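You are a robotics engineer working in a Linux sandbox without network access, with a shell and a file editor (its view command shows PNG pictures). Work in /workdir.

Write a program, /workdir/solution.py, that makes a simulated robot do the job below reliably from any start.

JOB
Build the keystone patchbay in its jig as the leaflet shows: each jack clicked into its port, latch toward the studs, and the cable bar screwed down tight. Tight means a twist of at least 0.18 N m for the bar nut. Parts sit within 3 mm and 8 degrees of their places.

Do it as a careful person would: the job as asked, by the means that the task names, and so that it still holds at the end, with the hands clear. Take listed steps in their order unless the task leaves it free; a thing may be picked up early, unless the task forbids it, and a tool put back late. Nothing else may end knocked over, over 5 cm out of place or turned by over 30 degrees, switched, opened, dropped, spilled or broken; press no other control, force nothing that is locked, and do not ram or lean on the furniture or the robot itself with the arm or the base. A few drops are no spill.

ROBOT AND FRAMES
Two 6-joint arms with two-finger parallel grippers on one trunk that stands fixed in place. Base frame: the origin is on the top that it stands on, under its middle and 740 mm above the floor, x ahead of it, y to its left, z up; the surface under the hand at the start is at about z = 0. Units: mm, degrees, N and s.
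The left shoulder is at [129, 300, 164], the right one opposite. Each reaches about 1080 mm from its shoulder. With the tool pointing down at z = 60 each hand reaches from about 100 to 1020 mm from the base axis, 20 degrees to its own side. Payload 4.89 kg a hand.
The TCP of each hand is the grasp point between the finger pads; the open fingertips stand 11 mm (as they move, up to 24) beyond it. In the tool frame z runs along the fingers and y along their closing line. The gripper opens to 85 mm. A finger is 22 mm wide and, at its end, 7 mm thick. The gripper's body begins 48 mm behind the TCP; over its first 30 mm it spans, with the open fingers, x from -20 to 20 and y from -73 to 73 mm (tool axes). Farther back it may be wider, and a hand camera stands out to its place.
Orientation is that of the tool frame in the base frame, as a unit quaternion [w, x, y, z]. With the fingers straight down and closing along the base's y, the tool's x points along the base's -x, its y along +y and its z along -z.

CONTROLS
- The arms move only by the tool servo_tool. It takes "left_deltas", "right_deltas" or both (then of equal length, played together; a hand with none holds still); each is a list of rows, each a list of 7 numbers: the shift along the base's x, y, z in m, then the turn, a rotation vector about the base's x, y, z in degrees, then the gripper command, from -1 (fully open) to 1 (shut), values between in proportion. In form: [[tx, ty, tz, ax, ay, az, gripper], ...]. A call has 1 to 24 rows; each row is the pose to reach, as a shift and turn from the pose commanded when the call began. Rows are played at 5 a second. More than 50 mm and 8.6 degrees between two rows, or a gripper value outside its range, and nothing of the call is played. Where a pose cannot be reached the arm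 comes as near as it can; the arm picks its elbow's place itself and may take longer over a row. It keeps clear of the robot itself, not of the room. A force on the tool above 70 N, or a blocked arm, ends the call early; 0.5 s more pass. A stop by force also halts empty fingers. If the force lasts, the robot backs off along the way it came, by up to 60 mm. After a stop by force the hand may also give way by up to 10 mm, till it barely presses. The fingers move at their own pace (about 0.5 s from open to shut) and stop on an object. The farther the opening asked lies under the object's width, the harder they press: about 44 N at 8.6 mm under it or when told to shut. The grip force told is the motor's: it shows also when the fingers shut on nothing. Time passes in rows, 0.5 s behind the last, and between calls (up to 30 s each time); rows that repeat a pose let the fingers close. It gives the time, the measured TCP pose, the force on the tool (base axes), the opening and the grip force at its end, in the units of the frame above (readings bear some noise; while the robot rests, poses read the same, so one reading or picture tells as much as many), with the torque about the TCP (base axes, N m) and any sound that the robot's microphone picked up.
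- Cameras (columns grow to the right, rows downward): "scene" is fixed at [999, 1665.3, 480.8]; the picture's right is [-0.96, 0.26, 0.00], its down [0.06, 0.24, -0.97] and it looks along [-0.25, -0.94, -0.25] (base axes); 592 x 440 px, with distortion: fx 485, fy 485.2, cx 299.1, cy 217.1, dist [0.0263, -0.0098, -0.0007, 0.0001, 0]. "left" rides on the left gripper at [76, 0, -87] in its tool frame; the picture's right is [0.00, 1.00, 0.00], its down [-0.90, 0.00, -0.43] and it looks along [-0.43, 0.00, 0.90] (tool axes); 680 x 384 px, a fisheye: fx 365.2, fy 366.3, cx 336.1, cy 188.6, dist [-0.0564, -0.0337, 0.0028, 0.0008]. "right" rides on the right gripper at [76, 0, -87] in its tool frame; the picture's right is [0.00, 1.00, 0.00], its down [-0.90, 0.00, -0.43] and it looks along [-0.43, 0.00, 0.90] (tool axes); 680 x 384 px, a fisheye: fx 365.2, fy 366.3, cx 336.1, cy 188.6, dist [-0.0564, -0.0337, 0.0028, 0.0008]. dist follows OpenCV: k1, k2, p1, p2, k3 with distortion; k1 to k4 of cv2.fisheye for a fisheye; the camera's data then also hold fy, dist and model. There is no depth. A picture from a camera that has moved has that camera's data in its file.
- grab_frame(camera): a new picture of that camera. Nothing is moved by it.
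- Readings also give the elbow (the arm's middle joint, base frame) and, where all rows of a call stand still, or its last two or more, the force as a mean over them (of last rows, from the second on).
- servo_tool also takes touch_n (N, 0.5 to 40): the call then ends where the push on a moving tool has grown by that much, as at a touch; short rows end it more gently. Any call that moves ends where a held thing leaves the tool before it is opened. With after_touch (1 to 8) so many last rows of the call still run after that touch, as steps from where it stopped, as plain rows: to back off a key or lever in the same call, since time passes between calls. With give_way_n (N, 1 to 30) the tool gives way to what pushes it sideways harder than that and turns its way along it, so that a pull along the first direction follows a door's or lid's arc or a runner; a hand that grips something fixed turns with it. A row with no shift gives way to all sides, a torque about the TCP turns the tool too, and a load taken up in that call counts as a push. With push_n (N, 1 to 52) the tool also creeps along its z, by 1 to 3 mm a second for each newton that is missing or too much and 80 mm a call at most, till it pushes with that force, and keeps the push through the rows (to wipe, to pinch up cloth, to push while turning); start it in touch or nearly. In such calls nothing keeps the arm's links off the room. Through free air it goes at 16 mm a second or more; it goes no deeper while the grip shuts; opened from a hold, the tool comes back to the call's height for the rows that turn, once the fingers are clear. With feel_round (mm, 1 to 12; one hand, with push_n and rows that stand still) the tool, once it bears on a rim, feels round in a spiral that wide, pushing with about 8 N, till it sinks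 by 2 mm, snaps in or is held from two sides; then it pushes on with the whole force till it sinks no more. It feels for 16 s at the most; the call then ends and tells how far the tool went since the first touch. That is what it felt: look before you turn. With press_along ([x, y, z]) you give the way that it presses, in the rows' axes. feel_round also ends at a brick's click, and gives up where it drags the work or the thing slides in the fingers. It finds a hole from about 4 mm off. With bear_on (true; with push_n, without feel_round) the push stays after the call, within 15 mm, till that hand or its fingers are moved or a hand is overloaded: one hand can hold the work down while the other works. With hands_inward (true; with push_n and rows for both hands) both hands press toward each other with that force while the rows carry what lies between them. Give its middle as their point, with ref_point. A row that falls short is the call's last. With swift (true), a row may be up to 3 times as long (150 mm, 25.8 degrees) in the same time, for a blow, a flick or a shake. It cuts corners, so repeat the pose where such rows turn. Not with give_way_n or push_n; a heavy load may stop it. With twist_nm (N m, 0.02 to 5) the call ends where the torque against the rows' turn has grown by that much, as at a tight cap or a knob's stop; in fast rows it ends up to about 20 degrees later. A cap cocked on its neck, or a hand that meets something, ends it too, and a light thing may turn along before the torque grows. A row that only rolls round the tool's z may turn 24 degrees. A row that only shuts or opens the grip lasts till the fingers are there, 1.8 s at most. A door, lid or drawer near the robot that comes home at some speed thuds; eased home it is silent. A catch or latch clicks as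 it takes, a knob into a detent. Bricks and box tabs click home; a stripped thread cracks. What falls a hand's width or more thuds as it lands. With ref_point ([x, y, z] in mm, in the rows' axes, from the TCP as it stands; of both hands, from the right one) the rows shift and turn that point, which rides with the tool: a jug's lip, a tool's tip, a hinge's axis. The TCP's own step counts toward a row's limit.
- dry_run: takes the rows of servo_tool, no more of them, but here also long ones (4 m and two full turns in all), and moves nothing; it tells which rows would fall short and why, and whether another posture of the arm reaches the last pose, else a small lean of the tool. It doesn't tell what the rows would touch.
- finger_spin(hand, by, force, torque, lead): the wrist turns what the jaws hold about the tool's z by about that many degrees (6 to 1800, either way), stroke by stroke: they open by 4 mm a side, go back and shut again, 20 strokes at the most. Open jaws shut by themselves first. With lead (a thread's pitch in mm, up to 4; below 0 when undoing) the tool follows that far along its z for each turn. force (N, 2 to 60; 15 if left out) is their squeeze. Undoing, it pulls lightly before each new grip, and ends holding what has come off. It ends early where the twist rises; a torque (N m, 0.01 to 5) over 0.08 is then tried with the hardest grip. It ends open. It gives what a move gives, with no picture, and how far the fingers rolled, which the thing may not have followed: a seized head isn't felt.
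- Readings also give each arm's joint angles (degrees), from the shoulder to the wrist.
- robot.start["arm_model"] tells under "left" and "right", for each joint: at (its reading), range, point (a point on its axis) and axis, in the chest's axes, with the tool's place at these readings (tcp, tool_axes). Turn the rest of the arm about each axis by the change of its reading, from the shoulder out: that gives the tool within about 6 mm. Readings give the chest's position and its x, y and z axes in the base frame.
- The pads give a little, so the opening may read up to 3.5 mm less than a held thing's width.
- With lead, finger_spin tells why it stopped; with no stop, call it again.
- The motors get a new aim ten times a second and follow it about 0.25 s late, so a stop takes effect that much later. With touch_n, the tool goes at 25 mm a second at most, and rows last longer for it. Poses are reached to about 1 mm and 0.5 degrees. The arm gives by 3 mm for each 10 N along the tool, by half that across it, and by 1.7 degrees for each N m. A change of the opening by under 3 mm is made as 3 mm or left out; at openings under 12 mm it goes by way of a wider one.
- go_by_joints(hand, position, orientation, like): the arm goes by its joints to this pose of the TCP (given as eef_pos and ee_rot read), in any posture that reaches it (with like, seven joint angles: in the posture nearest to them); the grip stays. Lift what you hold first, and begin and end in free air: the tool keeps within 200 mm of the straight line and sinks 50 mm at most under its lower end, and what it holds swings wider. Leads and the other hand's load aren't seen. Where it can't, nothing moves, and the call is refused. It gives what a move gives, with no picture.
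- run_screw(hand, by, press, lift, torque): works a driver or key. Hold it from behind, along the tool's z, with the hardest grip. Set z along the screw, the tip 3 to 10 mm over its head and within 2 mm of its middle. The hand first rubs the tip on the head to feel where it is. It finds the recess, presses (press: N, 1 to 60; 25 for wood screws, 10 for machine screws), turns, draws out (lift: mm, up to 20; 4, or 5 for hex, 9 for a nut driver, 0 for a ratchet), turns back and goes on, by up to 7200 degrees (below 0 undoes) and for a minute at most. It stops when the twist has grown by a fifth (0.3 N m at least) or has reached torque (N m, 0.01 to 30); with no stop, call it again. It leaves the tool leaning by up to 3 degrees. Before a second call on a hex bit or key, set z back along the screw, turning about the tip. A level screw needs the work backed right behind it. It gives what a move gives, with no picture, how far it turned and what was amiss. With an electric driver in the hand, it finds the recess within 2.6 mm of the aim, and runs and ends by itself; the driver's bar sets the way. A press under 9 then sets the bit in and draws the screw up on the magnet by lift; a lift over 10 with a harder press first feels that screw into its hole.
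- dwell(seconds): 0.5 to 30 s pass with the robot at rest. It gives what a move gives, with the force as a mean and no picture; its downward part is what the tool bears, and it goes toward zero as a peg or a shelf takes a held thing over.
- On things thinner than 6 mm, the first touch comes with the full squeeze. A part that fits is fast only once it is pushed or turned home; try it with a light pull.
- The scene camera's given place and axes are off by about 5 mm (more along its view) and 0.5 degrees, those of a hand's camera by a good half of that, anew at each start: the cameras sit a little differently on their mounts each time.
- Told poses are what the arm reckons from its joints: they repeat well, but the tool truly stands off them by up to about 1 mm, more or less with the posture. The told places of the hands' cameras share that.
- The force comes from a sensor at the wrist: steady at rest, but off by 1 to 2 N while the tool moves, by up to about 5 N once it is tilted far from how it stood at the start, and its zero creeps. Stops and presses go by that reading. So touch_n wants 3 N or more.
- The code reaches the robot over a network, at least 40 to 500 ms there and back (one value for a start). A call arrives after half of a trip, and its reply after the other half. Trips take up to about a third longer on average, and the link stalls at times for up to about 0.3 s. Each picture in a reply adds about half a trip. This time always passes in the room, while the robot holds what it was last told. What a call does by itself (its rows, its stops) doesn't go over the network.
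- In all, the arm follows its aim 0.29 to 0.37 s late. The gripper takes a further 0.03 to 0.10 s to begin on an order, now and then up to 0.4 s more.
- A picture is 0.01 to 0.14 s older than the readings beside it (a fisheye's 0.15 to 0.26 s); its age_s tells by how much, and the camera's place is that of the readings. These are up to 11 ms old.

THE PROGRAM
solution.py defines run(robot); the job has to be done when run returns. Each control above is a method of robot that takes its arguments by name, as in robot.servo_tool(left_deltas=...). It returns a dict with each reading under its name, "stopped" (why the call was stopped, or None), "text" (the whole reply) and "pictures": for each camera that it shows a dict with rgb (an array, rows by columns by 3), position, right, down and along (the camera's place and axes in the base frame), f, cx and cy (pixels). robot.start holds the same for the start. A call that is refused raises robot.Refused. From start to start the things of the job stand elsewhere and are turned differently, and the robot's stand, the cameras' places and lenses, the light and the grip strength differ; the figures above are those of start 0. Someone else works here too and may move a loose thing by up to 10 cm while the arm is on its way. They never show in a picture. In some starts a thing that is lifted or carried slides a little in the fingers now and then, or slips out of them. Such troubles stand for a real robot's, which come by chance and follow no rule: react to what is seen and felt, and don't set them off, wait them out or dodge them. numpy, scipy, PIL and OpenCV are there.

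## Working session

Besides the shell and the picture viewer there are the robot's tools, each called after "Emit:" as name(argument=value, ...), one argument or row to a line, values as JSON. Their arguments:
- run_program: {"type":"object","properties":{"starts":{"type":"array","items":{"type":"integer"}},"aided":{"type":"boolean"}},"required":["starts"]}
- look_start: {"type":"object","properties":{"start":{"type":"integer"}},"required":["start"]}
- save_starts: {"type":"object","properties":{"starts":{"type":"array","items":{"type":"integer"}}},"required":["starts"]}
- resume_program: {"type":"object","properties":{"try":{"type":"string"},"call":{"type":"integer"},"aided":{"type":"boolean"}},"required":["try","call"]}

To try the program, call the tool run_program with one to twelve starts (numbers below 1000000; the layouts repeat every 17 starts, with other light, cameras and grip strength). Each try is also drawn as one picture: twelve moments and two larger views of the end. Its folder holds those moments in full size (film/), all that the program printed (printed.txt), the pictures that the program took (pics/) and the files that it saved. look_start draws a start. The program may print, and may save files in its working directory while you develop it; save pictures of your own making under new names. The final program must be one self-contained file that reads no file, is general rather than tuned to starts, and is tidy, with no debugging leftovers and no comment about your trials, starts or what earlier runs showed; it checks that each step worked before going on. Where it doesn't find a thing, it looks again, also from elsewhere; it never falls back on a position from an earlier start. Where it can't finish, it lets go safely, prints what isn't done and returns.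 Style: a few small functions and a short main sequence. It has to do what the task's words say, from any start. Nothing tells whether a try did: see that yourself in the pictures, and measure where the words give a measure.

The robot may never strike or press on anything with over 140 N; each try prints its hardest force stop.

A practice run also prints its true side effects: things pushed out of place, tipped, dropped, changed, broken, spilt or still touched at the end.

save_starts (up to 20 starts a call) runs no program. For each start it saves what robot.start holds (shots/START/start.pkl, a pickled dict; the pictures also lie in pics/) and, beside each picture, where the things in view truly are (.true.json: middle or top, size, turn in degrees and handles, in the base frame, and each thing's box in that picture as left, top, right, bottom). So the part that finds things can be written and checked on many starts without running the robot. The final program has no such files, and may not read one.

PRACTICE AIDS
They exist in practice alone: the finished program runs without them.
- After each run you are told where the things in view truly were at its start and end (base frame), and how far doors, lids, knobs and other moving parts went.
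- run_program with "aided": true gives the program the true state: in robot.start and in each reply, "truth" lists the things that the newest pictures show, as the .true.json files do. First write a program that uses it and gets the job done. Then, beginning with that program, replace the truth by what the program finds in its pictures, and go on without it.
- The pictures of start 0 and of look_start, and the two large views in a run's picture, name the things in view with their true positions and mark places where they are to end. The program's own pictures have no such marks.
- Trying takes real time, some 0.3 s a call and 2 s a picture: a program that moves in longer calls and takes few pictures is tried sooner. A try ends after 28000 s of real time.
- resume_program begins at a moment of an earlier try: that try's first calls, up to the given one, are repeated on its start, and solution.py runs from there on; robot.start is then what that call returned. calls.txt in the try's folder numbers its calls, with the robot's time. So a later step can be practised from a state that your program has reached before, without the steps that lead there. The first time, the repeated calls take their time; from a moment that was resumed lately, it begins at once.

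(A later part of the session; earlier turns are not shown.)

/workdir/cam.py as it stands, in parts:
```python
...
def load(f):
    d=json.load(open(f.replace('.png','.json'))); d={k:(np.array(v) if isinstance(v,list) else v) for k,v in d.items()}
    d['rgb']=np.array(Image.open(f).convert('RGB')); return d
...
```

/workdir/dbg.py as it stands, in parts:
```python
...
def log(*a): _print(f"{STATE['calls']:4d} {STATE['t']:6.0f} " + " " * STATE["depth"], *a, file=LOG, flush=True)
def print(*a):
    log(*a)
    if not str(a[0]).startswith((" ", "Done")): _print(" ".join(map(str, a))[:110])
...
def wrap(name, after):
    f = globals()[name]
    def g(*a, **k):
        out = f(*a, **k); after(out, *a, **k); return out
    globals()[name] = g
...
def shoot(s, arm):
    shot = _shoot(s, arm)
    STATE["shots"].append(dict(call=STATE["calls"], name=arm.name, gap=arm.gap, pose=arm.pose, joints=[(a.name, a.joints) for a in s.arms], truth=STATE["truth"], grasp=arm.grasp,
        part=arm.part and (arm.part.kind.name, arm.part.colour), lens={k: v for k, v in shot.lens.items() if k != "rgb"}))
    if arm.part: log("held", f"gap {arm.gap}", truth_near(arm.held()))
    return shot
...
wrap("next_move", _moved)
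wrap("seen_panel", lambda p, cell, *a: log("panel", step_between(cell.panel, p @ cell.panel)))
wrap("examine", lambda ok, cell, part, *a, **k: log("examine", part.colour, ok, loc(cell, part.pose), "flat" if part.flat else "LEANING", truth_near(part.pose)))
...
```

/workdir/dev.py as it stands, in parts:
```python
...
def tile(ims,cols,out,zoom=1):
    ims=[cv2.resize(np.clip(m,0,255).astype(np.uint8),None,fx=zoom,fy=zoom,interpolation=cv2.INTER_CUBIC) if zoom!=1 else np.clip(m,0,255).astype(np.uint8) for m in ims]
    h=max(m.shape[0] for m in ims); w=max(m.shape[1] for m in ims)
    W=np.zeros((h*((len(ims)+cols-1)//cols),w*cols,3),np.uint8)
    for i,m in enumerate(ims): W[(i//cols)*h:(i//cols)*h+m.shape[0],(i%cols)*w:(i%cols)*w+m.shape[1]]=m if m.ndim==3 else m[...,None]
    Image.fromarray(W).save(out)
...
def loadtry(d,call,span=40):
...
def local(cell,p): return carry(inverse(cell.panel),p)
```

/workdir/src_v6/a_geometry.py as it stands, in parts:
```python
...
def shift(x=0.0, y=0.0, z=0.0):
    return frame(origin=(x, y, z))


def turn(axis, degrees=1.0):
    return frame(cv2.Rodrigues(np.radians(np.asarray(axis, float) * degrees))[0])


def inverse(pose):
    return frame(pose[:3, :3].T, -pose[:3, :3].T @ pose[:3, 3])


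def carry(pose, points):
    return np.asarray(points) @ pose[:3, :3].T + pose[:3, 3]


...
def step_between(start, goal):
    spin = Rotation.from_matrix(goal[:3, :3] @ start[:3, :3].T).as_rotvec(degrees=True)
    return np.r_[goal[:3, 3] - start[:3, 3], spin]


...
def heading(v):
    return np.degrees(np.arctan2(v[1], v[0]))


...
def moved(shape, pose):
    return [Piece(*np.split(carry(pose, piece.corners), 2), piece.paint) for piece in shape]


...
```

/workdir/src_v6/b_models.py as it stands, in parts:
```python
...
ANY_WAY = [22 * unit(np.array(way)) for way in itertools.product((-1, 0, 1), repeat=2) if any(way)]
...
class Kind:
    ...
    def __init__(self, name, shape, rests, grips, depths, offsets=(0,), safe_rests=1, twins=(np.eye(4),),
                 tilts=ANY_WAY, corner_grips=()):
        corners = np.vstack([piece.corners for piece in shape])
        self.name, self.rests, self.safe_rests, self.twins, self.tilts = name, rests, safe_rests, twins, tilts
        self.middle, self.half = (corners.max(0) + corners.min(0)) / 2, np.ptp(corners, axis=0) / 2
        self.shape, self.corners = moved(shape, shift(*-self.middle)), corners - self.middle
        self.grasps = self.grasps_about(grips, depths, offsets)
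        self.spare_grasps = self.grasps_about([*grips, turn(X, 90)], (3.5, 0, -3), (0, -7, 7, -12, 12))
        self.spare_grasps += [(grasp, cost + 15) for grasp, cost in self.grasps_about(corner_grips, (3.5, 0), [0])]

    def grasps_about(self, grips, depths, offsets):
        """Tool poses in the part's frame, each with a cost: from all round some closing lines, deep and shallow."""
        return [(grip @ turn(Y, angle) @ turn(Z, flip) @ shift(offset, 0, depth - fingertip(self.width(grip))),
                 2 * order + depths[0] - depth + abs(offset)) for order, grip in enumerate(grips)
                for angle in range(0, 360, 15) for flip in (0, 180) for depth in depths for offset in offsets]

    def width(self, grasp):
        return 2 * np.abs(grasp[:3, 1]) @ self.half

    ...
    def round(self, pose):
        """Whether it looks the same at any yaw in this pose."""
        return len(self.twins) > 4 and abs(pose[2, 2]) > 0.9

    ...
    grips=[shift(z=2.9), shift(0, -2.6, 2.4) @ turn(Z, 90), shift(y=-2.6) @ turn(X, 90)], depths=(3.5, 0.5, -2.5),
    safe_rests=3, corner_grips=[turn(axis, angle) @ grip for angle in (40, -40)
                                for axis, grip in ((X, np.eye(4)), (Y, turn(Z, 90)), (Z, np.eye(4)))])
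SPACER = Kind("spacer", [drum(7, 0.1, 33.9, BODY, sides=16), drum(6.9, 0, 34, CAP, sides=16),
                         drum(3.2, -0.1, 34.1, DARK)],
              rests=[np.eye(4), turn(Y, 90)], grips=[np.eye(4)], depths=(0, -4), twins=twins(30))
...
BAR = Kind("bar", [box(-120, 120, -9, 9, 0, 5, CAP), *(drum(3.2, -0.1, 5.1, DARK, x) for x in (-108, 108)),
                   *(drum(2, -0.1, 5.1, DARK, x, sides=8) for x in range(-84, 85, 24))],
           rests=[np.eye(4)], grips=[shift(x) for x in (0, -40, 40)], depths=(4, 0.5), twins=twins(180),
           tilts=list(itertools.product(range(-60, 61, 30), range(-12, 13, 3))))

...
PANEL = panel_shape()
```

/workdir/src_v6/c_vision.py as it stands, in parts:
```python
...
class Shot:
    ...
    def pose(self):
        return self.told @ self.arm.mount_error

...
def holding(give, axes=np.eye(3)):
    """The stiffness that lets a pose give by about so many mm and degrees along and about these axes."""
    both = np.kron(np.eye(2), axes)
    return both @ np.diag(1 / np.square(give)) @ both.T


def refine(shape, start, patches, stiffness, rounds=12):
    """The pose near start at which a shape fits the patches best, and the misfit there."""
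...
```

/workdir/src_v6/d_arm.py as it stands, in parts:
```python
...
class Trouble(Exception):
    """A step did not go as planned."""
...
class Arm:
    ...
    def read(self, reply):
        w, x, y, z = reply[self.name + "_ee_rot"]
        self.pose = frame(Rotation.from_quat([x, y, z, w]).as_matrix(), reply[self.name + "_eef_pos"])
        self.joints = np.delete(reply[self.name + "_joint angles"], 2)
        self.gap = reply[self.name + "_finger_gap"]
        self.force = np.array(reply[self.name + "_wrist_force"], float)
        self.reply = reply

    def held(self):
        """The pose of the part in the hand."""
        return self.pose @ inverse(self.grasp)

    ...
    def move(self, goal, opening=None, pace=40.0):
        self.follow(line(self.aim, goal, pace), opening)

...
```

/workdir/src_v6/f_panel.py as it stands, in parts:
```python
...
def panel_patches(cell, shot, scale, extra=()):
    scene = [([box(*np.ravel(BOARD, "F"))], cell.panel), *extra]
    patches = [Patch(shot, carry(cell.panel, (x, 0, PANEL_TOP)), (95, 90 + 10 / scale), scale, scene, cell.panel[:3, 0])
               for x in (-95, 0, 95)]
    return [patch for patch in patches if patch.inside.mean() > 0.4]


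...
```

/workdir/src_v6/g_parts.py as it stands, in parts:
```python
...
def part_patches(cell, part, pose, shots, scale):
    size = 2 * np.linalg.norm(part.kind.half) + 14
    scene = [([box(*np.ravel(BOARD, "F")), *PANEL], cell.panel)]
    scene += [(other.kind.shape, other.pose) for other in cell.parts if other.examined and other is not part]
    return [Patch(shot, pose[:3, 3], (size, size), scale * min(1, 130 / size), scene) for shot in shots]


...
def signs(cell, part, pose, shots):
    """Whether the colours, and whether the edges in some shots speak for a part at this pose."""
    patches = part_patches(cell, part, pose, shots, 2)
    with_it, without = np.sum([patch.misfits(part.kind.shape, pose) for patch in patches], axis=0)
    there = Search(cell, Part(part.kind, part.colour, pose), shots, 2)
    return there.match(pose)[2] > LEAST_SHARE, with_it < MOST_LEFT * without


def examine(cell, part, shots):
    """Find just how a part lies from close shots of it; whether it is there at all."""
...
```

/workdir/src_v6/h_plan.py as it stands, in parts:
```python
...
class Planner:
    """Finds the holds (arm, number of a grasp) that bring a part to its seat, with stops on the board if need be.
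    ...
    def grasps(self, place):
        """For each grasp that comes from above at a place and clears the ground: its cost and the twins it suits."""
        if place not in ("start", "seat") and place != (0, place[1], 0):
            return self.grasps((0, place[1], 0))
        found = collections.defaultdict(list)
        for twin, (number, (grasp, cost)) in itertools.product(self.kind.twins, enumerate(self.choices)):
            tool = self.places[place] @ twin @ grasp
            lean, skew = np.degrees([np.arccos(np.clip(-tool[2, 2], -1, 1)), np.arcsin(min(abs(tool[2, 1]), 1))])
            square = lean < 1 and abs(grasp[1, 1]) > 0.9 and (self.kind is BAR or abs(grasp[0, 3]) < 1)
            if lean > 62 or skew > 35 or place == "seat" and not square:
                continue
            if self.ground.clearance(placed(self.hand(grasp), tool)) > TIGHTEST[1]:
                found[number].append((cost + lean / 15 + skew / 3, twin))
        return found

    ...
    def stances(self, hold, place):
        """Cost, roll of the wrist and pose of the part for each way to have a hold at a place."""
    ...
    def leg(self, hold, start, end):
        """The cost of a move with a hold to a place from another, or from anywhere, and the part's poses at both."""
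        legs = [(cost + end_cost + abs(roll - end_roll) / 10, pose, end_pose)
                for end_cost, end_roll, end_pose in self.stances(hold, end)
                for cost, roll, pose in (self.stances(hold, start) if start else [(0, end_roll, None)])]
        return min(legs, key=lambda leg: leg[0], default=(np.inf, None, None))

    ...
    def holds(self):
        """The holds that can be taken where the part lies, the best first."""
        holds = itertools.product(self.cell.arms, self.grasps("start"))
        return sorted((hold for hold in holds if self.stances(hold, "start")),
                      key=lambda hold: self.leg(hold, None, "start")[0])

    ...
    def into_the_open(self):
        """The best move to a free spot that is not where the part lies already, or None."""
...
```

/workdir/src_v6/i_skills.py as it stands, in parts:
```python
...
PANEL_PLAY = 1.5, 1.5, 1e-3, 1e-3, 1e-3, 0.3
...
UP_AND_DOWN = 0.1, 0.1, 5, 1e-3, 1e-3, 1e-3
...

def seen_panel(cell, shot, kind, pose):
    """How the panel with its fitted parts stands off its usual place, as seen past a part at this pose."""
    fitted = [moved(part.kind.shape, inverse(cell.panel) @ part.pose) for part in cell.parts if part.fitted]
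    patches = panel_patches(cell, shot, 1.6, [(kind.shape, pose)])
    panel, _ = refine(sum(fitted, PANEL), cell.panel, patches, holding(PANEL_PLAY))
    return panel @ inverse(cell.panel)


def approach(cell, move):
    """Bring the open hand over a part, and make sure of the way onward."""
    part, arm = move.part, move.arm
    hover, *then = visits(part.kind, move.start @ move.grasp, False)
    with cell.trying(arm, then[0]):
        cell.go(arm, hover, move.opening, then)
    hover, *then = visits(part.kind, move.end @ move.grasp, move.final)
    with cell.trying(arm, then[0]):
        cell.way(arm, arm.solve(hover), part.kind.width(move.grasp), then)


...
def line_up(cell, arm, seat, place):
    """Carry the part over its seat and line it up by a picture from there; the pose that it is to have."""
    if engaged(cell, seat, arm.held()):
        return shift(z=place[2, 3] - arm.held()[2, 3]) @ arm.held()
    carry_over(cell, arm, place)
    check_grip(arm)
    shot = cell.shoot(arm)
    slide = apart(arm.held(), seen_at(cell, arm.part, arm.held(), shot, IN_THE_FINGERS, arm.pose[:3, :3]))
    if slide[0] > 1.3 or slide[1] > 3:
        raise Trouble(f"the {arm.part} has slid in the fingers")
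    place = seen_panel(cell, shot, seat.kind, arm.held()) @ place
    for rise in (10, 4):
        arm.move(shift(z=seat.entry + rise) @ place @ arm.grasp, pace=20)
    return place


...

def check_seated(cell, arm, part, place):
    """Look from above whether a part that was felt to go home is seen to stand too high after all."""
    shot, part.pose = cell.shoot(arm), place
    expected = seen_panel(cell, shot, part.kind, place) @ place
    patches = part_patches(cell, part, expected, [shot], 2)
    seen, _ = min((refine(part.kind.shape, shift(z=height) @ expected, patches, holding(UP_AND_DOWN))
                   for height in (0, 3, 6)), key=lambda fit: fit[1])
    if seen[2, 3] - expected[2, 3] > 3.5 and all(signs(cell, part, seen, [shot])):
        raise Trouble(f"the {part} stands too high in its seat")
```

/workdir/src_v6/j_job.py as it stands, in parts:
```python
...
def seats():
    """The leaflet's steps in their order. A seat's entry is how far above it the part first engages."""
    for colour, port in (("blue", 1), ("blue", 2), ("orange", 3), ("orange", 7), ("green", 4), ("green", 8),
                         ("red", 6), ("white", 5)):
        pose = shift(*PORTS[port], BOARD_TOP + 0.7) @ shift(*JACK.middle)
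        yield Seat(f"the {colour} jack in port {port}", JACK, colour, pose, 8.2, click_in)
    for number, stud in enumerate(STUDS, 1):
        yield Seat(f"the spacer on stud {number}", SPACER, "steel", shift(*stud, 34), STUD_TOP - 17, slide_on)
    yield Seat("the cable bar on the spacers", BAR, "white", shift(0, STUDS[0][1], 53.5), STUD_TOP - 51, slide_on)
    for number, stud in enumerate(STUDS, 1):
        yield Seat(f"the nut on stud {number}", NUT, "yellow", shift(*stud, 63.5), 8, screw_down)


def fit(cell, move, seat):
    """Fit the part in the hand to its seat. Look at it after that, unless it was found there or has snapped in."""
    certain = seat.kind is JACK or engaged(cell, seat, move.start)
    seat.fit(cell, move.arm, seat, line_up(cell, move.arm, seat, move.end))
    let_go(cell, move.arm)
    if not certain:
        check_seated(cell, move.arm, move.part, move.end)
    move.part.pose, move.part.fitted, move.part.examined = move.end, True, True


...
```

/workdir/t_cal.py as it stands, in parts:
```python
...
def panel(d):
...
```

```bash
cd /workdir; cat > t_drift2.py <<'EOF'
import pickle,numpy as np
np.set_printoptions(suppress=True,precision=1,linewidth=200)
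out=sum((pickle.load(open(f'drift{i}.pkl','rb')) for i in (0,1)),[])
print(len(out))
R=np.array([o[4] for o in out]); ref=R[:,2]
names=['1.6','.5,1.6','.35,.7,1.6','off 1.6','off .5,1.6','off .35,.7,1.6']
for i,n in enumerate(names):
    e=np.linalg.norm(R[:,i,:2]-ref[:,:2],axis=1); print(n,'median',np.median(e).round(2),'>0.6:',(e>0.6).sum(),'>1.5:',(e>1.5).sum(),'max',e.max().round(1))
for o in out:
    e=np.linalg.norm(o[4][:,:2]-o[4][2,:2],axis=1)
    if e[[0,1,5]].max()>0.8 or np.linalg.norm(o[4][2,:2])>2.6: print(o[0][5:],o[1],o[2],o[3],*o[4][[0,1,2,4,5]])
EOF
python3 t_drift2.py
```

```text
273
1.6 median 0.1 >0.6: 4 >1.5: 0 max 1.2
.5,1.6 median 0.05 >0.6: 0 >1.5: 0 max 0.3
.35,.7,1.6 median 0.0 >0.6: 0 >1.5: 0 max 0.0
off 1.6 median 3.69 >0.6: 232 >1.5: 211 max 8.6
off .5,1.6 median 0.08 >0.6: 12 >1.5: 12 max 7.9
off .35,.7,1.6 median 0.07 >0.6: 0 >1.5: 0 max 0.3
043_start47 133 jack right [ 2.2 -1.7 -0.2] [ 2.  -1.7 -0.3] [ 2.3 -1.8 -0.2] [ 2.2 -1.7 -0.2] [ 2.4 -1.7 -0.2]
043_start47 199 jack right [ 2.6 -1.7  0.2] [ 2.6 -1.7  0.2] [ 2.6 -1.8  0.2] [ 2.6 -1.8  0.2] [ 2.6 -1.8  0.2]
043_start47 251 jack right [ 2.5 -0.9  0.2] [ 2.5 -1.   0.1] [ 2.6 -1.   0.1] [ 2.6 -1.   0. ] [ 2.6 -1.   0. ]
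043_start47 558 spacer left [ 3.2 -1.5  0.3] [ 4.  -2.1 -0.1] [ 4.1 -2.1 -0.1] [ 4.  -2.3 -0.1] [ 4.1 -2.1 -0.1]
043_start47 687 bar left [ 2.4 -1.1 -0. ] [ 2.4 -1.1 -0. ] [ 2.4 -1.1 -0. ] [ 2.6 -1.1  0.2] [ 2.3 -1.  -0.1]
043_start47 718 nut right [ 2.8 -1.3  0.1] [ 2.8 -1.5  0.1] [ 2.9 -1.5  0.1] [ 2.8 -1.6  0. ] [ 2.8 -1.5  0. ]
043_start56 695 nut right [ 3.1 -0.7  0.1] [ 3.6 -0.8  0.2] [ 3.6 -0.6  0.2] [ 3.5 -0.9  0.2] [ 3.6 -0.7  0.2]
047_start65 587 nut left [ 2.4 -1.8  0.2] [ 2.4 -1.9  0.2] [ 2.5 -1.9  0.2] [ 2.4 -2.   0.2] [ 2.4 -2.   0.2]
043_start48 563 spacer right [ 1.1  0.8 -0.3] [ 1.6  0.5 -0.1] [1.7 0.4 0. ] [1.8 0.4 0.1] [1.8 0.3 0. ]
043_start48 646 nut left [ 2.7 -0.7  0. ] [ 2.7 -0.9  0.1] [ 2.8 -0.8  0.1] [ 2.7 -0.8  0. ] [ 2.8 -0.9  0.1]
043_start55 652 nut right [ 2.5 -1.   0.2] [ 2.6 -1.   0.3] [ 2.8 -1.1  0.3] [ 2.8 -1.1  0.3] [ 2.8 -1.1  0.3]
043_start57 677 nut left [ 1.8 -2.1  0.3] [ 1.9 -2.2  0.4] [ 1.9 -2.2  0.4] [ 1.6 -2.1  0.2] [ 1.7 -2.1  0.3]
047_start60 693 nut left [ 2.2 -2.   0.3] [ 2.4 -2.5 -0.5] [ 2.5 -2.6 -0.5] [ 2.6 -2.6 -0.4] [ 2.5 -2.6 -0.4]
```

```bash
cd /workdir; python3 - <<'EOF'
import re
p='src/i_skills.py'; s=open(p).read()
old=s[s.index('def seen_panel('):s.index('def approach(')]
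new='''def track_panel(cell, shot, kind, pose):
    """Note where a shot shows the panel with its fitted parts, past a part at this pose; how it has moved."""
    back, fitted = inverse(cell.panel), [part for part in cell.parts if part.fitted]
    shape = sum((moved(part.kind.shape, back @ part.pose) for part in fitted), PANEL)
    for scale in (0.35, 0.7, 1.6):
        patches = panel_patches(cell, shot, scale, [(kind.shape, pose)])
        cell.panel, _ = refine(shape, cell.panel, patches, holding(PANEL_PLAY))
    for part in fitted:
        part.pose = cell.panel @ back @ part.pose
    return cell.panel @ back


'''
s=s.replace(old,new)
s=s.replace("place = seen_panel(cell, shot, seat.kind, arm.held()) @ place","place = track_panel(cell, shot, seat.kind, arm.held()) @ place")
old=s[s.index('def check_seated('):]
new='''def check_seated(cell, arm, part, seat):
    """Look from above whether a part that was felt to go home is seen to stand too high after all."""
    shot = cell.shoot(arm)
    track_panel(cell, shot, part.kind, cell.panel @ seat.pose)
    part.pose = cell.panel @ seat.pose
    patches = part_patches(cell, part, part.pose, [shot], 2)
    seen, _ = min((refine(part.kind.shape, shift(z=height) @ part.pose, patches, holding(UP_AND_DOWN))
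                   for height in (0, 3, 6)), key=lambda fit: fit[1])
    if seen[2, 3] - part.pose[2, 3] > 3.5 and all(signs(cell, part, seen, [shot])):
        raise Trouble(f"the {part} stands too high in its seat")
'''
s=s.replace(old,new); open(p,'w').write(s)
p='src/j_job.py'; s=open(p).read()
s=s.replace("check_seated(cell, move.arm, move.part, move.end)","check_seated(cell, move.arm, move.part, seat)")
s=s.replace("move.part.examined = move.end, True, True","move.part.examined = cell.panel @ seat.pose, True, True")
open(p,'w').write(s)
p='dbg.py'; s=open(p).read()
s=s.replace('''wrap("seen_panel", lambda p, cell, *a: log("panel", step_between(cell.panel, p @ cell.panel)))''','''wrap("track_panel", lambda p, cell, *a: log("panel", step_between(inverse(p) @ cell.panel, cell.panel), cell.panel[:2, 3]))''')
open(p,'w').write(s)
EOF
grep -n "seen_panel" src/* dbg.py; for r in runs/048_*; do echo == $r; awk '/LOCATE the cable bar/{f=1} /LOCATE the nut/{f=0} f' $r/log.txt | grep "examine\|MOVE\|Trouble\|Done\|touch_n': 6\|held" | grep -v "held gap 1[78]" | cut -c1-150 | sed 's/the cable bar on the spacers//' | awk '/INJECTED/{g=1} g' | head -${N:-14}; done
```

```text
== runs/048_start72
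1039   2005  Trouble with : INJECTED at [ -7.  42. 105.].
1045   2012  examine white True [-7.6 41.  10.6] flat | cable bar true-est [ 0.9 -0.8  3.4] tilt 2 est 0
1045   2012  MOVE yellow right [-73.1  75.2  15.6] -> [ -0.  -66.   15.6] lean 15 15 width 26.2 CRAMPED
1051   2050    servo_ {'touch_n': 6} z 37.8 F [-0.5, -0.9, -1.3] Tz -0.01 gap 34.3 
1058   2058  held gap 0.0 | keystone panel true-est [ 63.7 -58.6 -78.5] tilt 0 est 4
1060   2062  Trouble with : INJECTED at [  2. -85. 114.].
1066   2069  examine white True [-7.9 41.4 10.6] flat | cable bar true-est [ 0.4 -0.7  3.4] tilt 2 est 0
1066   2069  MOVE none
1071   2111  Trouble with : no hand can get hold of the white bar where it lies.
1077   2118  examine white True [-2.1 42.8 13.9] LEANING | cable bar true-est [ 0.5 -0.6  0.1] tilt 2 est 2
1077   2118  MOVE white right [-2.1 42.8 13.9] -> [-0.  72.  14.3] lean 2 2 width 18.0 CRAMPED
1083   2156    servo_ {'touch_n': 6} z 40.4 F [-0.4, -1.4, 1.5] Tz -0.01 gap 26.5 
1086   2162  Trouble with : the white bar is not in the fingers as it should be.
1092   2168  examine white True [-2.6 44.1 13.7] LEANING | cable bar true-est [ 0.2 -0.1  0.3] tilt 2 est 2
== runs/048_start73
 796   1568  Trouble with : INJECTED at [ 29. 114. 116.].
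 802   1574  examine white True [28.  91.8 10.6] flat | cable bar true-est [0.7 0.8 0.4] tilt 180 est 0
 802   1574  MOVE white right [28.  91.8 10.6] -> seat lean 0 0 width 18.0 
 808   1617    servo_ {'touch_n': 6} z 31.7 F [1.5, -0.9, 0.6] Tz 0.01 gap 34.4 
 816   1627  held gap 0.0 | keystone panel true-est [ -6.2  40.  -89.3] tilt 0 est 176
 818   1630  Trouble with : INJECTED at [ 23.  34. 124.].
 824   1637  examine steel False [-124.5   26.2   29.7] LEANING | spacer tube true-est [-16.3  -5.4   4.2] tilt 0 est 0
 824   1637  examine white True [20.9 56.9 10.6] flat | cable bar true-est [-0.2 -0.6  0.4] tilt 0 est 0
 824   1637  MOVE white right [20.9 56.9 10.6] -> [-45.  -66.   10.6] lean 0 0 width 18.0 CRAMPED
 832   1686    servo_ {'touch_n': 6} z 32.8 F [2.2, -1.0, 1.7] Tz -0.04 gap 25.6 
 846   1706  examine white True [-44.9 -65.6  10.6] flat | cable bar true-est [1.  0.9 0.4] tilt 0 est 0
 846   1706  MOVE white right [-44.9 -65.6  10.6] -> seat lean 0 0 width 18.0 
 852   1745    servo_ {'touch_n': 6} z 31.7 F [1.3, -0.1, 0.4] Tz -0.02 gap 34.0 
 863   1768    servo_ {'push_n': 10, 'feel_round': 3} z 74.3 F [-0.3, 1.0, 0.4] Tz -0.12 gap 18.0 stopped in row 6 (right hand): it sank and bears aga
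== runs/048_start74
 826   1490  Trouble with : INJECTED at [  6.  27. 153.].
 832   1496  examine white True [ 5.8 63.5 10.6] flat | cable bar true-est [-0.  -1.3  0.4] tilt 0 est 0
 832   1496  MOVE white right [ 5.8 63.5 10.6] -> seat lean 0 0 width 18.0 
 839   1544    servo_ {'touch_n': 6} z 32.3 F [0.5, 0.1, 0.7] Tz 0.01 gap 34.4 
 852   1561  Done: .
== runs/048_start75
 745   1670  Trouble with : INJECTED at [ -8.  15. 127.].
 751   1678  examine white True [-7.5 20.2 32.3] LEANING | cable bar true-est [-0.5 -0.5  0.7] tilt 41 est 37
 751   1678  MOVE none
 751   1678  Trouble with : no hand can get hold of the white bar where it lies.
 757   1716  examine white True [-7.3 20.2 32.3] LEANING | cable bar true-est [-0.4 -0.4  0.7] tilt 41 est 38
 757   1716  MOVE none
 757   1716  Trouble with : no hand can get hold of the white bar where it lies.
 763   1754  examine white True [-7.4 19.9 31.8] LEANING | cable bar true-est [-0.3 -0.6  1.2] tilt 41 est 38
 763   1754  MOVE none
 763   1754  Trouble with : no hand can get hold of the white bar where it lies.
 769   1792  examine white True [-7.6 20.1 32.3] LEANING | cable bar true-est [-0.6 -0.6  0.7] tilt 41 est 38
 769   1792  MOVE none
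 769   1792  Trouble with : no hand can get hold of the white bar where it lies.
 775   1830  examine white True [-7.5 20.2 31.8] LEANING | cable bar true-est [-0.6 -0.6  1.2] tilt 41 est 37
== runs/048_start76
 950   1951  Trouble with : INJECTED at [-11.  70. 121.].
 956   1959  examine steel False [-128.    48.3   68. ] LEANING | spacer tube true-est [-36.9   9.1 -34.1] tilt 0 est 0
 956   1959  examine white True [-11.2  69.   10.6] flat | cable bar true-est [0.5 0.6 0.4] tilt 0 est 0
 956   1959  MOVE white right [-11.2  69.   10.6] -> seat lean 0 0 width 18.0 
 962   2002    servo_ {'touch_n': 6} z 32.3 F [0.5, 0.4, 0.0] Tz 0.04 gap 34.3 
 975   2023  Done: .
== runs/048_start77
== runs/048_start78
 923   1929  Trouble with : INJECTED at [ 10.  74. 124.].
 929   1937  examine white True [ 7.9 74.5 10.6] flat | cable bar true-est [0.7 0.2 0.4] tilt 0 est 0
 929   1937  MOVE white right [ 7.9 74.5 10.6] -> seat lean 0 0 width 18.0 
 935   1979    servo_ {'touch_n': 6} z 31.8 F [-0.1, -0.5, 0.8] Tz 0.02 gap 34.6 
 943   1990  held gap 0.0 | keystone panel true-est [-20.   10.5 -83.8] tilt 0 est 4
 945   1994  Trouble with : INJECTED at [ -6.  24. 119.].
 951   2002  examine steel False [-116.4  -23.4   15. ] LEANING | panel jack true-est [ -6.3 -39.    9.9] tilt 1 est 90
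 951   2002  examine white True [-1.2 41.3 13.7] LEANING | cable bar true-est [ 1.1 -0.5  0.3] tilt 2 est 3
 951   2002  MOVE white right [-1.2 41.3 13.7] -> [-0.  72.  14.7] lean 13 13 width 18.0 CRAMPED
 957   2041    servo_ {'touch_n': 6} z 43.7 F [0.6, -2.2, 4.7] Tz -0.01 gap 25.9 
 960   2047  Trouble with : the white bar is not in the fingers as it should be.
 966   2054  examine white True [-1.6 49.9 10.6] flat | cable bar true-est [ 0.6 -0.8  0.4] tilt 0 est 0
 966   2054  MOVE white left [-1.6 49.9 10.6] -> [-0.  72.  10.6] lean 0 0 width 18.0 CRAMPED
 976   2109    servo_ {'touch_n': 6} z 35.2 F [0.5, -1.9, -0.4] Tz -0.01 gap 26.3 
== runs/048_start79
== runs/048_start81
1100   2050  Trouble with : INJECTED at [  3.  94. 125.].
1106   2056  examine white True [ 3.3 96.2 10.6] flat | cable bar true-est [ 0.1 -0.1  0.4] tilt 0 est 0
1106   2056  MOVE white right [ 3.3 96.2 10.6] -> seat lean 0 0 width 18.0 
1112   2097    servo_ {'touch_n': 6} z 32.3 F [1.3, -0.1, 0.6] Tz -0.02 gap 34.4 
1120   2106  held gap 0.0 | keystone panel true-est [ -20.7   27.6 -106.1] tilt 0 est 174
1122   2109  Trouble with : INJECTED at [  8.  33. 141.].
1128   2115  examine white True [ 1.1 43.8 10.6] flat | cable bar true-est [-0.1 -0.4  0.4] tilt 0 est 0
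1128   2115  MOVE none
1133   2157  Trouble with : no hand can get hold of the white bar where it lies.
1139   2163  examine white True [41.6 53.8 10.6] flat | cable bar true-est [-0.8  0.5  0.4] tilt 0 est 0
1139   2163  MOVE white right [41.6 53.8 10.6] -> seat lean 0 0 width 18.0 
1145   2202    servo_ {'touch_n': 6} z 31.5 F [1.5, -0.1, 0.9] Tz 0.0 gap 34.4 
1156   2232    servo_ {'push_n': 10, 'feel_round': 3} z 74.2 F [2.1, 0.7, 1.1] Tz 0.01 gap 18.4 stopped in row 6 (right hand): it sank and bears again
1160   2236  Done: .
== runs/048_start82
== runs/048_start83
 755   1608  Trouble with : INJECTED at [-12.  63. 117.].
 761   1616  examine white True [-12.9  62.2  10.6] flat | cable bar true-est [-0.3 -0.   0.4] tilt 0 est 0
 761   1616  MOVE white right [-12.9  62.2  10.6] -> seat lean 0 0 width 18.0 
 767   1658    servo_ {'touch_n': 6} z 32.0 F [0.1, -0.4, 0.2] Tz 0.0 gap 34.4 
 775   1670  held gap 0.0 | cable bar true-est [ -0.2   0.2 -64.7] tilt 0 est 179
 777   1674  Trouble with : INJECTED at [-22.  60.  75.].
 783   1682  examine white True [-21.5  60.3  10.6] flat | cable bar true-est [0.  0.5 0.4] tilt 0 est 0
 783   1682  MOVE white right [-21.5  60.3  10.6] -> seat lean 0 0 width 18.0 
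 789   1724    servo_ {'touch_n': 6} z 31.7 F [-0.5, -0.4, 0.7] Tz 0.0 gap 34.1 
 802   1746  Done: .
```

```bash
cd /workdir; awk '$1>=1060 && $1<=1160' runs/048_start72/log.txt | cut -c1-170 | sed 's/the cable bar on the spacers//' | head -70; echo; awk '$1>=945 && $1<=1100' runs/048_start78/log.txt | cut -c1-170 | sed 's/the cable bar on the spacers//' | grep -v LOCATE | head -60
```

```text
1060   2062  Trouble with : INJECTED at [  2. -85. 114.].
1060   2062  LOCATE 
1066   2069  examine white True [-7.9 41.4 10.6] flat | cable bar true-est [ 0.4 -0.7  3.4] tilt 2 est 0
1066   2069  MOVE none
1069   2107    servo_ {'touch_n': 5} z 34.3 F [-0.5, -1.0, -0.2] Tz -0.01 gap 0.0 
1070   2109    servo_ {'touch_n': 8} z 36.0 F [-0.5, -2.8, 2.3] Tz -0.01 gap 0.0 touch
1071   2111  Trouble with : no hand can get hold of the white bar where it lies.
1071   2111  LOCATE 
1077   2118  examine white True [-2.1 42.8 13.9] LEANING | cable bar true-est [ 0.5 -0.6  0.1] tilt 2 est 2
1077   2118  MOVE white right [-2.1 42.8 13.9] -> [-0.  72.  14.3] lean 2 2 width 18.0 CRAMPED
1081   2150  seen_at [-0.2  0.4 -0.  -0.   0.  -0. ] | cable bar true-est [ 0.7 -1.   0.1] tilt 2 est 2
1083   2156    servo_ {'touch_n': 6} z 40.4 F [-0.4, -1.4, 1.5] Tz -0.01 gap 26.5 
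1086   2162  Trouble with : the white bar is not in the fingers as it should be.
1086   2162  LOCATE 
1092   2168  examine white True [-2.6 44.1 13.7] LEANING | cable bar true-est [ 0.2 -0.1  0.3] tilt 2 est 2
1092   2168  MOVE white right [-2.6 44.1 13.7] -> [-0.  72.  14.8] lean 2 2 width 18.0 CRAMPED
1097   2210  seen_at [-0.6  0.1 -0.   0.  -0.   0. ] | cable bar true-est [ 0.8 -0.2  0.3] tilt 2 est 2
1099   2216    servo_ {'touch_n': 6} z 40.3 F [-0.1, -1.3, 0.5] Tz -0.01 gap 26.5 
1102   2221  Trouble with : the white bar is not in the fingers as it should be.
1102   2221  LOCATE 
1108   2228  examine white True [-2.5 43.2 13.6] LEANING | cable bar true-est [-0.1  0.3  0.4] tilt 2 est 2
1108   2228  MOVE white left [-2.5 43.2 13.6] -> [-0.  72.  13.9] lean 17 17 width 18.0 CRAMPED
1116   2275  seen_at [-0.1  0.7 -0.  -0.   0.   0.2] | cable bar true-est [ 0.  -0.3  0.4] tilt 2 est 2
1118   2281    servo_ {'touch_n': 6} z 42.4 F [-0.4, -1.0, 3.8] Tz -0.03 gap 26.5 
1121   2286  Trouble with : the white bar is not in the fingers as it should be.
1121   2286  LOCATE 
1127   2293  examine white True [-2.7 56.9 10.6] flat | cable bar true-est [-0.  -0.1  0.4] tilt 0 est 0
1127   2293  MOVE white left [-2.7 56.9 10.6] -> seat lean 0 0 width 18.0 
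1132   2333  seen_at [-0.2  0.4 -0.   0.  -0.   0.1] | cable bar true-est [ 0.2 -0.6  0.4] tilt 0 est 180
1134   2340    servo_ {'touch_n': 6} z 33.9 F [-0.2, -1.7, 6.1] Tz 0.0 gap 34.0 
1136   2341  held gap 18.1 | cable bar true-est [-0.1 -0.8  0.9] tilt 0 est 180
1136   2341  seen_at [-0.4 -0.4 -0.  -0.  -0.   0.3] | cable bar true-est [ 0.4 -0.4  0.4] tilt 0 est 180
1140   2346  held gap 18.1 | cable bar true-est [0.8 0.2 0. ] tilt 0 est 180
1140   2346  seen_at [ 0.7  0.2 -0.   0.  -0.   0.3] | cable bar true-est [ 0.1 -0.   0. ] tilt 0 est 180
1140   2346  panel [ 0.7  0.1 -0.  -0.  -0.   0.1]
1143   2353    servo_ {'touch_n': 7} z 81.2 F [0.5, -0.9, 0.0] Tz -0.02 gap 18.1 
1144   2355    servo_ {'touch_n': 10} z 76.3 F [0.3, 0.8, 8.6] Tz -0.01 gap 18.1 
1147   2358  panel [ 1.   0.2 -0.  -0.  -0.   0.1]
1147   2358  Done: .
1147   2358  LOCATE the nut on stud 1
1154   2376  examine yellow False [  2.2 -85.4  16. ] flat | bar nut true-est [-53.3  -8.6  -8. ] tilt 180 est 4
1160   2383  spotted [('yellow', 310, 472, 0.64), ('yellow', 51, -114, 0.91), ('yellow', 196, 5, 0.86)]

 945   1994  Trouble with : INJECTED at [ -6.  24. 119.].
 951   2002  examine steel False [-116.4  -23.4   15. ] LEANING | panel jack true-est [ -6.3 -39.    9.9] tilt 1 est 90
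 951   2002  examine white True [-1.2 41.3 13.7] LEANING | cable bar true-est [ 1.1 -0.5  0.3] tilt 2 est 3
 951   2002  MOVE white right [-1.2 41.3 13.7] -> [-0.  72.  14.7] lean 13 13 width 18.0 CRAMPED
 955   2035  seen_at [ 0.2 -0.3 -0.  -0.   0.   0.1] | cable bar true-est [ 0.8 -0.1  0.3] tilt 2 est 177
 957   2041    servo_ {'touch_n': 6} z 43.7 F [0.6, -2.2, 4.7] Tz -0.01 gap 25.9 
 960   2047  Trouble with : the white bar is not in the fingers as it should be.
 966   2054  examine white True [-1.6 49.9 10.6] flat | cable bar true-est [ 0.6 -0.8  0.4] tilt 0 est 0
 966   2054  MOVE white left [-1.6 49.9 10.6] -> [-0.  72.  10.6] lean 0 0 width 18.0 CRAMPED
 974   2102  seen_at [ 1.3 -0.4 -0.  -0.   0.  -0.3] | cable bar true-est [-0.7 -0.3  0.4] tilt 0 est 180
 976   2109    servo_ {'touch_n': 6} z 35.2 F [0.5, -1.9, -0.4] Tz -0.01 gap 26.3 
 979   2115  Trouble with : the white bar is not in the fingers as it should be.
 985   2122  examine white True [-2.  47.8 10.6] flat | cable bar true-est [-1.2  0.5  0.4] tilt 0 est 0
 985   2122  MOVE white left [-2.  47.8 10.6] -> [-0.  72.  10.6] lean 0 0 width 18.0 CRAMPED
 989   2157  seen_at [-0.2  0.2 -0.  -0.   0.  -0.1] | cable bar true-est [-0.9  0.3  0.4] tilt 0 est 180
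 991   2164    servo_ {'touch_n': 6} z 40.5 F [-0.4, -0.7, -0.1] Tz 0.0 gap 26.3 touch
 993   2167  Trouble with : the fingers met something on their way to the white bar.
 999   2175  examine white True [-1.9 47.6 10.6] flat | cable bar true-est [-1.   0.4  0.4] tilt 0 est 0
 999   2175  MOVE white right [-1.9 47.6 10.6] -> [-0.  72.  10.6] lean 0 0 width 18.0 CRAMPED
1007   2225  seen_at [-0.9  0.3 -0.  -0.   0.   0.4] | cable bar true-est [-0.1  0.1  0.4] tilt 0 est 180
1009   2232    servo_ {'touch_n': 6} z 40.6 F [0.2, -0.6, 1.4] Tz 0.04 gap 26.3 touch
1011   2235  Trouble with : the fingers met something on their way to the white bar.
1017   2243  examine white True [-1.5 46.2 10.6] flat | cable bar true-est [ 0.4 -0.2  0.4] tilt 0 est 0
1017   2243  MOVE yellow right [150.8  66.9  15.7] -> [172.   15.   15.6] lean 0 0 width 26.2 CRAMPED
1021   2276  seen_at [-1.6  0.1 -0.   0.   0.  -0. ] | bar nut true-est [ 0.7 -0.1  0.4] tilt 0 est 0
1023   2281    servo_ {'touch_n': 6} z 39.1 F [-0.3, -0.1, -0.1] Tz 0.02 gap 34.6 
1029   2291    servo_ {'touch_n': 4} z 39.3 F [0.7, -0.2, 0.2] Tz 0.02 gap 25.9 touch
1037   2302  examine white True [-1.4 46.4 10.6] flat | cable bar true-est [ 0.3 -0.1  0.4] tilt 0 est 0
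1037   2302  MOVE none
1040   2340    servo_ {'touch_n': 5} z 33.5 F [-0.2, -0.1, 0.5] Tz 0.03 gap 0.0 
1041   2344    servo_ {'touch_n': 8} z 33.9 F [-0.7, 0.4, 0.1] Tz 0.0 gap 0.0 
1042   2346  Trouble with : no hand can get hold of the white bar where it lies.
1048   2353  examine white True [-44.   48.4  10.6] flat | cable bar true-est [ 1.  -1.1  0.4] tilt 0 est 0
1048   2353  MOVE white right [-44.   48.4  10.6] -> [-45.   72.   10.6] lean 0 0 width 18.0 CRAMPED
1053   2392  seen_at [-0.4 -0.1 -0.   0.  -0.   0.1] | cable bar true-est [ 1.4 -1.   0.4] tilt 0 est 180
1055   2399    servo_ {'touch_n': 6} z 35.2 F [-0.3, -0.4, 1.8] Tz 0.03 gap 26.3 
1058   2405  Trouble with : the white bar is not in the fingers as it should be.
1064   2413  examine white True [-43.6  44.8  10.6] flat | cable bar true-est [ 0.9 -0.3  0.4] tilt 0 est 0
1064   2413  MOVE none
1067   2451    servo_ {'touch_n': 5} z 33.5 F [-0.2, 0.3, -0.4] Tz 0.03 gap 0.0 
1068   2454    servo_ {'touch_n': 8} z 33.8 F [-0.5, -0.5, 0.0] Tz 0.02 gap 0.0 
1069   2456  Trouble with : no hand can get hold of the white bar where it lies.
1075   2463  examine white True [-82.8  47.5  10.5] flat | cable bar true-est [ 1.5 -0.4  0.4] tilt 0 est 0
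1075   2463  MOVE white left [-82.8  47.5  10.5] -> [-0.  72.  10.6] lean 0 0 width 18.0 CRAMPED
1083   2511  seen_at [ 2.2 -0.2 -0.   0.  -0.  -0.4] | cable bar true-est [-0.7 -0.2  0.4] tilt 0 est 0
1085   2518    servo_ {'touch_n': 6} z 35.2 F [-0.4, -1.7, -0.3] Tz 0.02 gap 26.3 
1088   2524  Trouble with : the white bar is not in the fingers as it should be.
1091   2532  Not done: , the nut on stud 1, the nut on stud 2.
```

```bash
cd /workdir; python3 - <<'EOF'
p='src/b_models.py'; s=open(p).read()
s=s.replace("tilts=ANY_WAY, corner_grips=()):","tilts=ANY_WAY, spare_grips=()):")
s=s.replace('''        self.spare_grasps = self.grasps_about([*grips, turn(X, 90)], (3.5, 0, -3), (0, -7, 7, -12, 12))
        self.spare_grasps += [(grasp, cost + 15) for grasp, cost in self.grasps_about(corner_grips, (3.5, 0), [0])]
''','''        depths = [depth for depth in (3.5, 0, -3) if depth > -self.half.min()]
        self.spare_grasps = self.grasps_about([*grips, turn(X, 90)], depths, (0, -7, 7, -12, 12))
        self.spare_grasps += [(grasp, cost + 15) for grasp, cost in self.grasps_about(spare_grips, depths[:2], [0])]
''')
s=s.replace('''    safe_rests=3, corner_grips=[turn(axis, angle) @ grip for angle in (40, -40)
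                                for axis''','''    safe_rests=3, spare_grips=[turn(axis, angle) @ grip for angle in (40, -40)
                               for axis''')
s=s.replace('''           tilts=list(itertools.product(range(-60, 61, 30), range(-12, 13, 3))))''','''           tilts=list(itertools.product(range(-60, 61, 30), range(-12, 13, 3))),
           spare_grips=[shift(x) @ turn(X, roll) for roll in (0, 90) for x in (-80, 80, -110, 110)])''')
open(p,'w').write(s)
p='src/h_plan.py'; s=open(p).read()
s=s.replace("if lean > 62 or skew > 35 or place","if lean > 62 or skew > (50 if self.cramped else 35) or place")
open(p,'w').write(s)
EOF
cat > t_bar.py <<'EOF'
from dev import *
import sys
CASES=[('048_start72',1045),('048_start72',1077),('048_start75',751),('048_start78',951),('048_start78',966),('048_start78',985),('048_start78',1048),('048_start78',1075),('048_start81',1128),('048_start73',824)]
seat=[s for s in seats() if s.kind is BAR][0]; ims=[]
for d,call in CASES[int(sys.argv[1])::2]:
    cell,S=loadtry('runs/'+d,call,5); bar=[p for p in cell.parts if p.kind is BAR][0]; shots=[S[k] for k in sorted(S) if k<=call][-2:]
    cell.parts=[p for p in cell.parts if p.kind is not SPACER or p.fitted]
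    ok=examine(cell,bar,shots); t=time.time()
    P=Planner(cell,bar,seat,True); H=P.holds(); m=P.into_the_open()
    print(d,call,ok,local(cell,bar.pose[:3,3]),'yaw',round(heading((inverse(cell.panel)@bar.pose)[:,0])),'holds',len(H),round(time.time()-t),'s')
    for h in H[:3]:
        g=P.choices[h[1]][0]; c,pose,_=P.leg(h,None,'start'); pose=P.stances(h,'start')[0][2]; T=pose@g
        print('    ',h[0].name,round(c),'tip',local(cell,carry(T,(0,0,24))),'lean',round(np.degrees(np.arccos(min(1,-T[2,2])))),'width',round(BAR.width(g),1))
    if m: print('  move',m.arm.name,local(cell,carry(m.start@m.grasp,(0,0,24))),'->',local(cell,m.end[:3,3]))
    if d=='048_start75': tile([s.rgb for s in shots],1,'v/wedged.png',1.5)
EOF
(OMP_NUM_THREADS=1 timeout 500 python3 t_bar.py 0 > o0.txt 2>&1 & OMP_NUM_THREADS=1 timeout 500 python3 t_bar.py 1 > o1.txt 2>&1; wait); cat o0.txt o1.txt
```

```text
048_start72 1045 True [-7.61 40.96 10.61] yaw 179 holds 0 1 s
048_start75 751 True [-7.52 20.27 32.37] yaw 170 holds 320 5 s
     left 26 tip [31.52 13.62 38.14] lean 37 width 18.0
     left 26 tip [31.52 13.62 38.14] lean 37 width 18.0
     left 26 tip [31.52 13.62 38.14] lean 37 width 18.0
  move left [31.52 13.62 38.14] -> [-0.01 71.99 32.42]
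048_start78 966 True [-1.63 49.94 10.61] yaw 178 holds 208 3 s
     left 15 tip [-41.62  51.14  10.67] lean 0 width 18.0
     left 15 tip [-41.62  51.14  10.67] lean 0 width 18.0
     left 15 tip [-41.62  51.14  10.67] lean 0 width 18.0
  move right [-41.62  51.14  10.67] -> [-0.  72.  10.6]
048_start78 1048 True [-44.04  48.42  10.57] yaw -177 holds 160 2 s
     right 22 tip [ 2.9  50.98 10.71] lean 0 width 18.0
     right 22 tip [ 2.9  50.98 10.71] lean 0 width 18.0
     right 22 tip [ 2.9  50.98 10.71] lean 0 width 18.0
  move right [ 2.9  50.98 10.71] -> [-0.  72.  10.6]
048_start81 1128 True [ 1.11 43.83 10.61] yaw 179 holds 0 1 s
048_start72 1077 True [-2.1  42.79 13.88] yaw 179 holds 0 2 s
048_start78 951 True [-1.16 41.29 13.66] yaw -179 holds 0 1 s
048_start78 985 True [-1.98 47.8  10.61] yaw 178 holds 48 3 s
     right 28 tip [-53.54  49.16  13.76] lean 15 width 18.0
     right 28 tip [-53.54  49.16  13.76] lean 15 width 18.0
     right 28 tip [-53.54  49.16  13.76] lean 15 width 18.0
  move right [-53.54  49.16  13.76] -> [-0.  72.  10.6]
048_start78 1075 True [-82.77  47.54  10.54] yaw -176 holds 96 3 s
     left 20 tip [-2.97 53.17 10.7 ] lean 0 width 18.0
     left 20 tip [-2.97 53.17 10.7 ] lean 0 width 18.0
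     left 20 tip [-2.97 53.17 10.7 ] lean 0 width 18.0
  move left [-162.57   41.91   10.56] -> [-0.  72.  10.6]
048_start73 824 True [20.88 56.94 10.62] yaw -175 holds 216 2 s
     left 13 tip [-18.99  53.64  10.69] lean 0 width 18.0
     left 13 tip [-18.99  53.64  10.69] lean 0 width 18.0
     right 13 tip [-18.99  53.64  10.69] lean 0 width 18.0
  move right [-18.99  53.64  10.69] -> [-45.  -66.   10.6]
```

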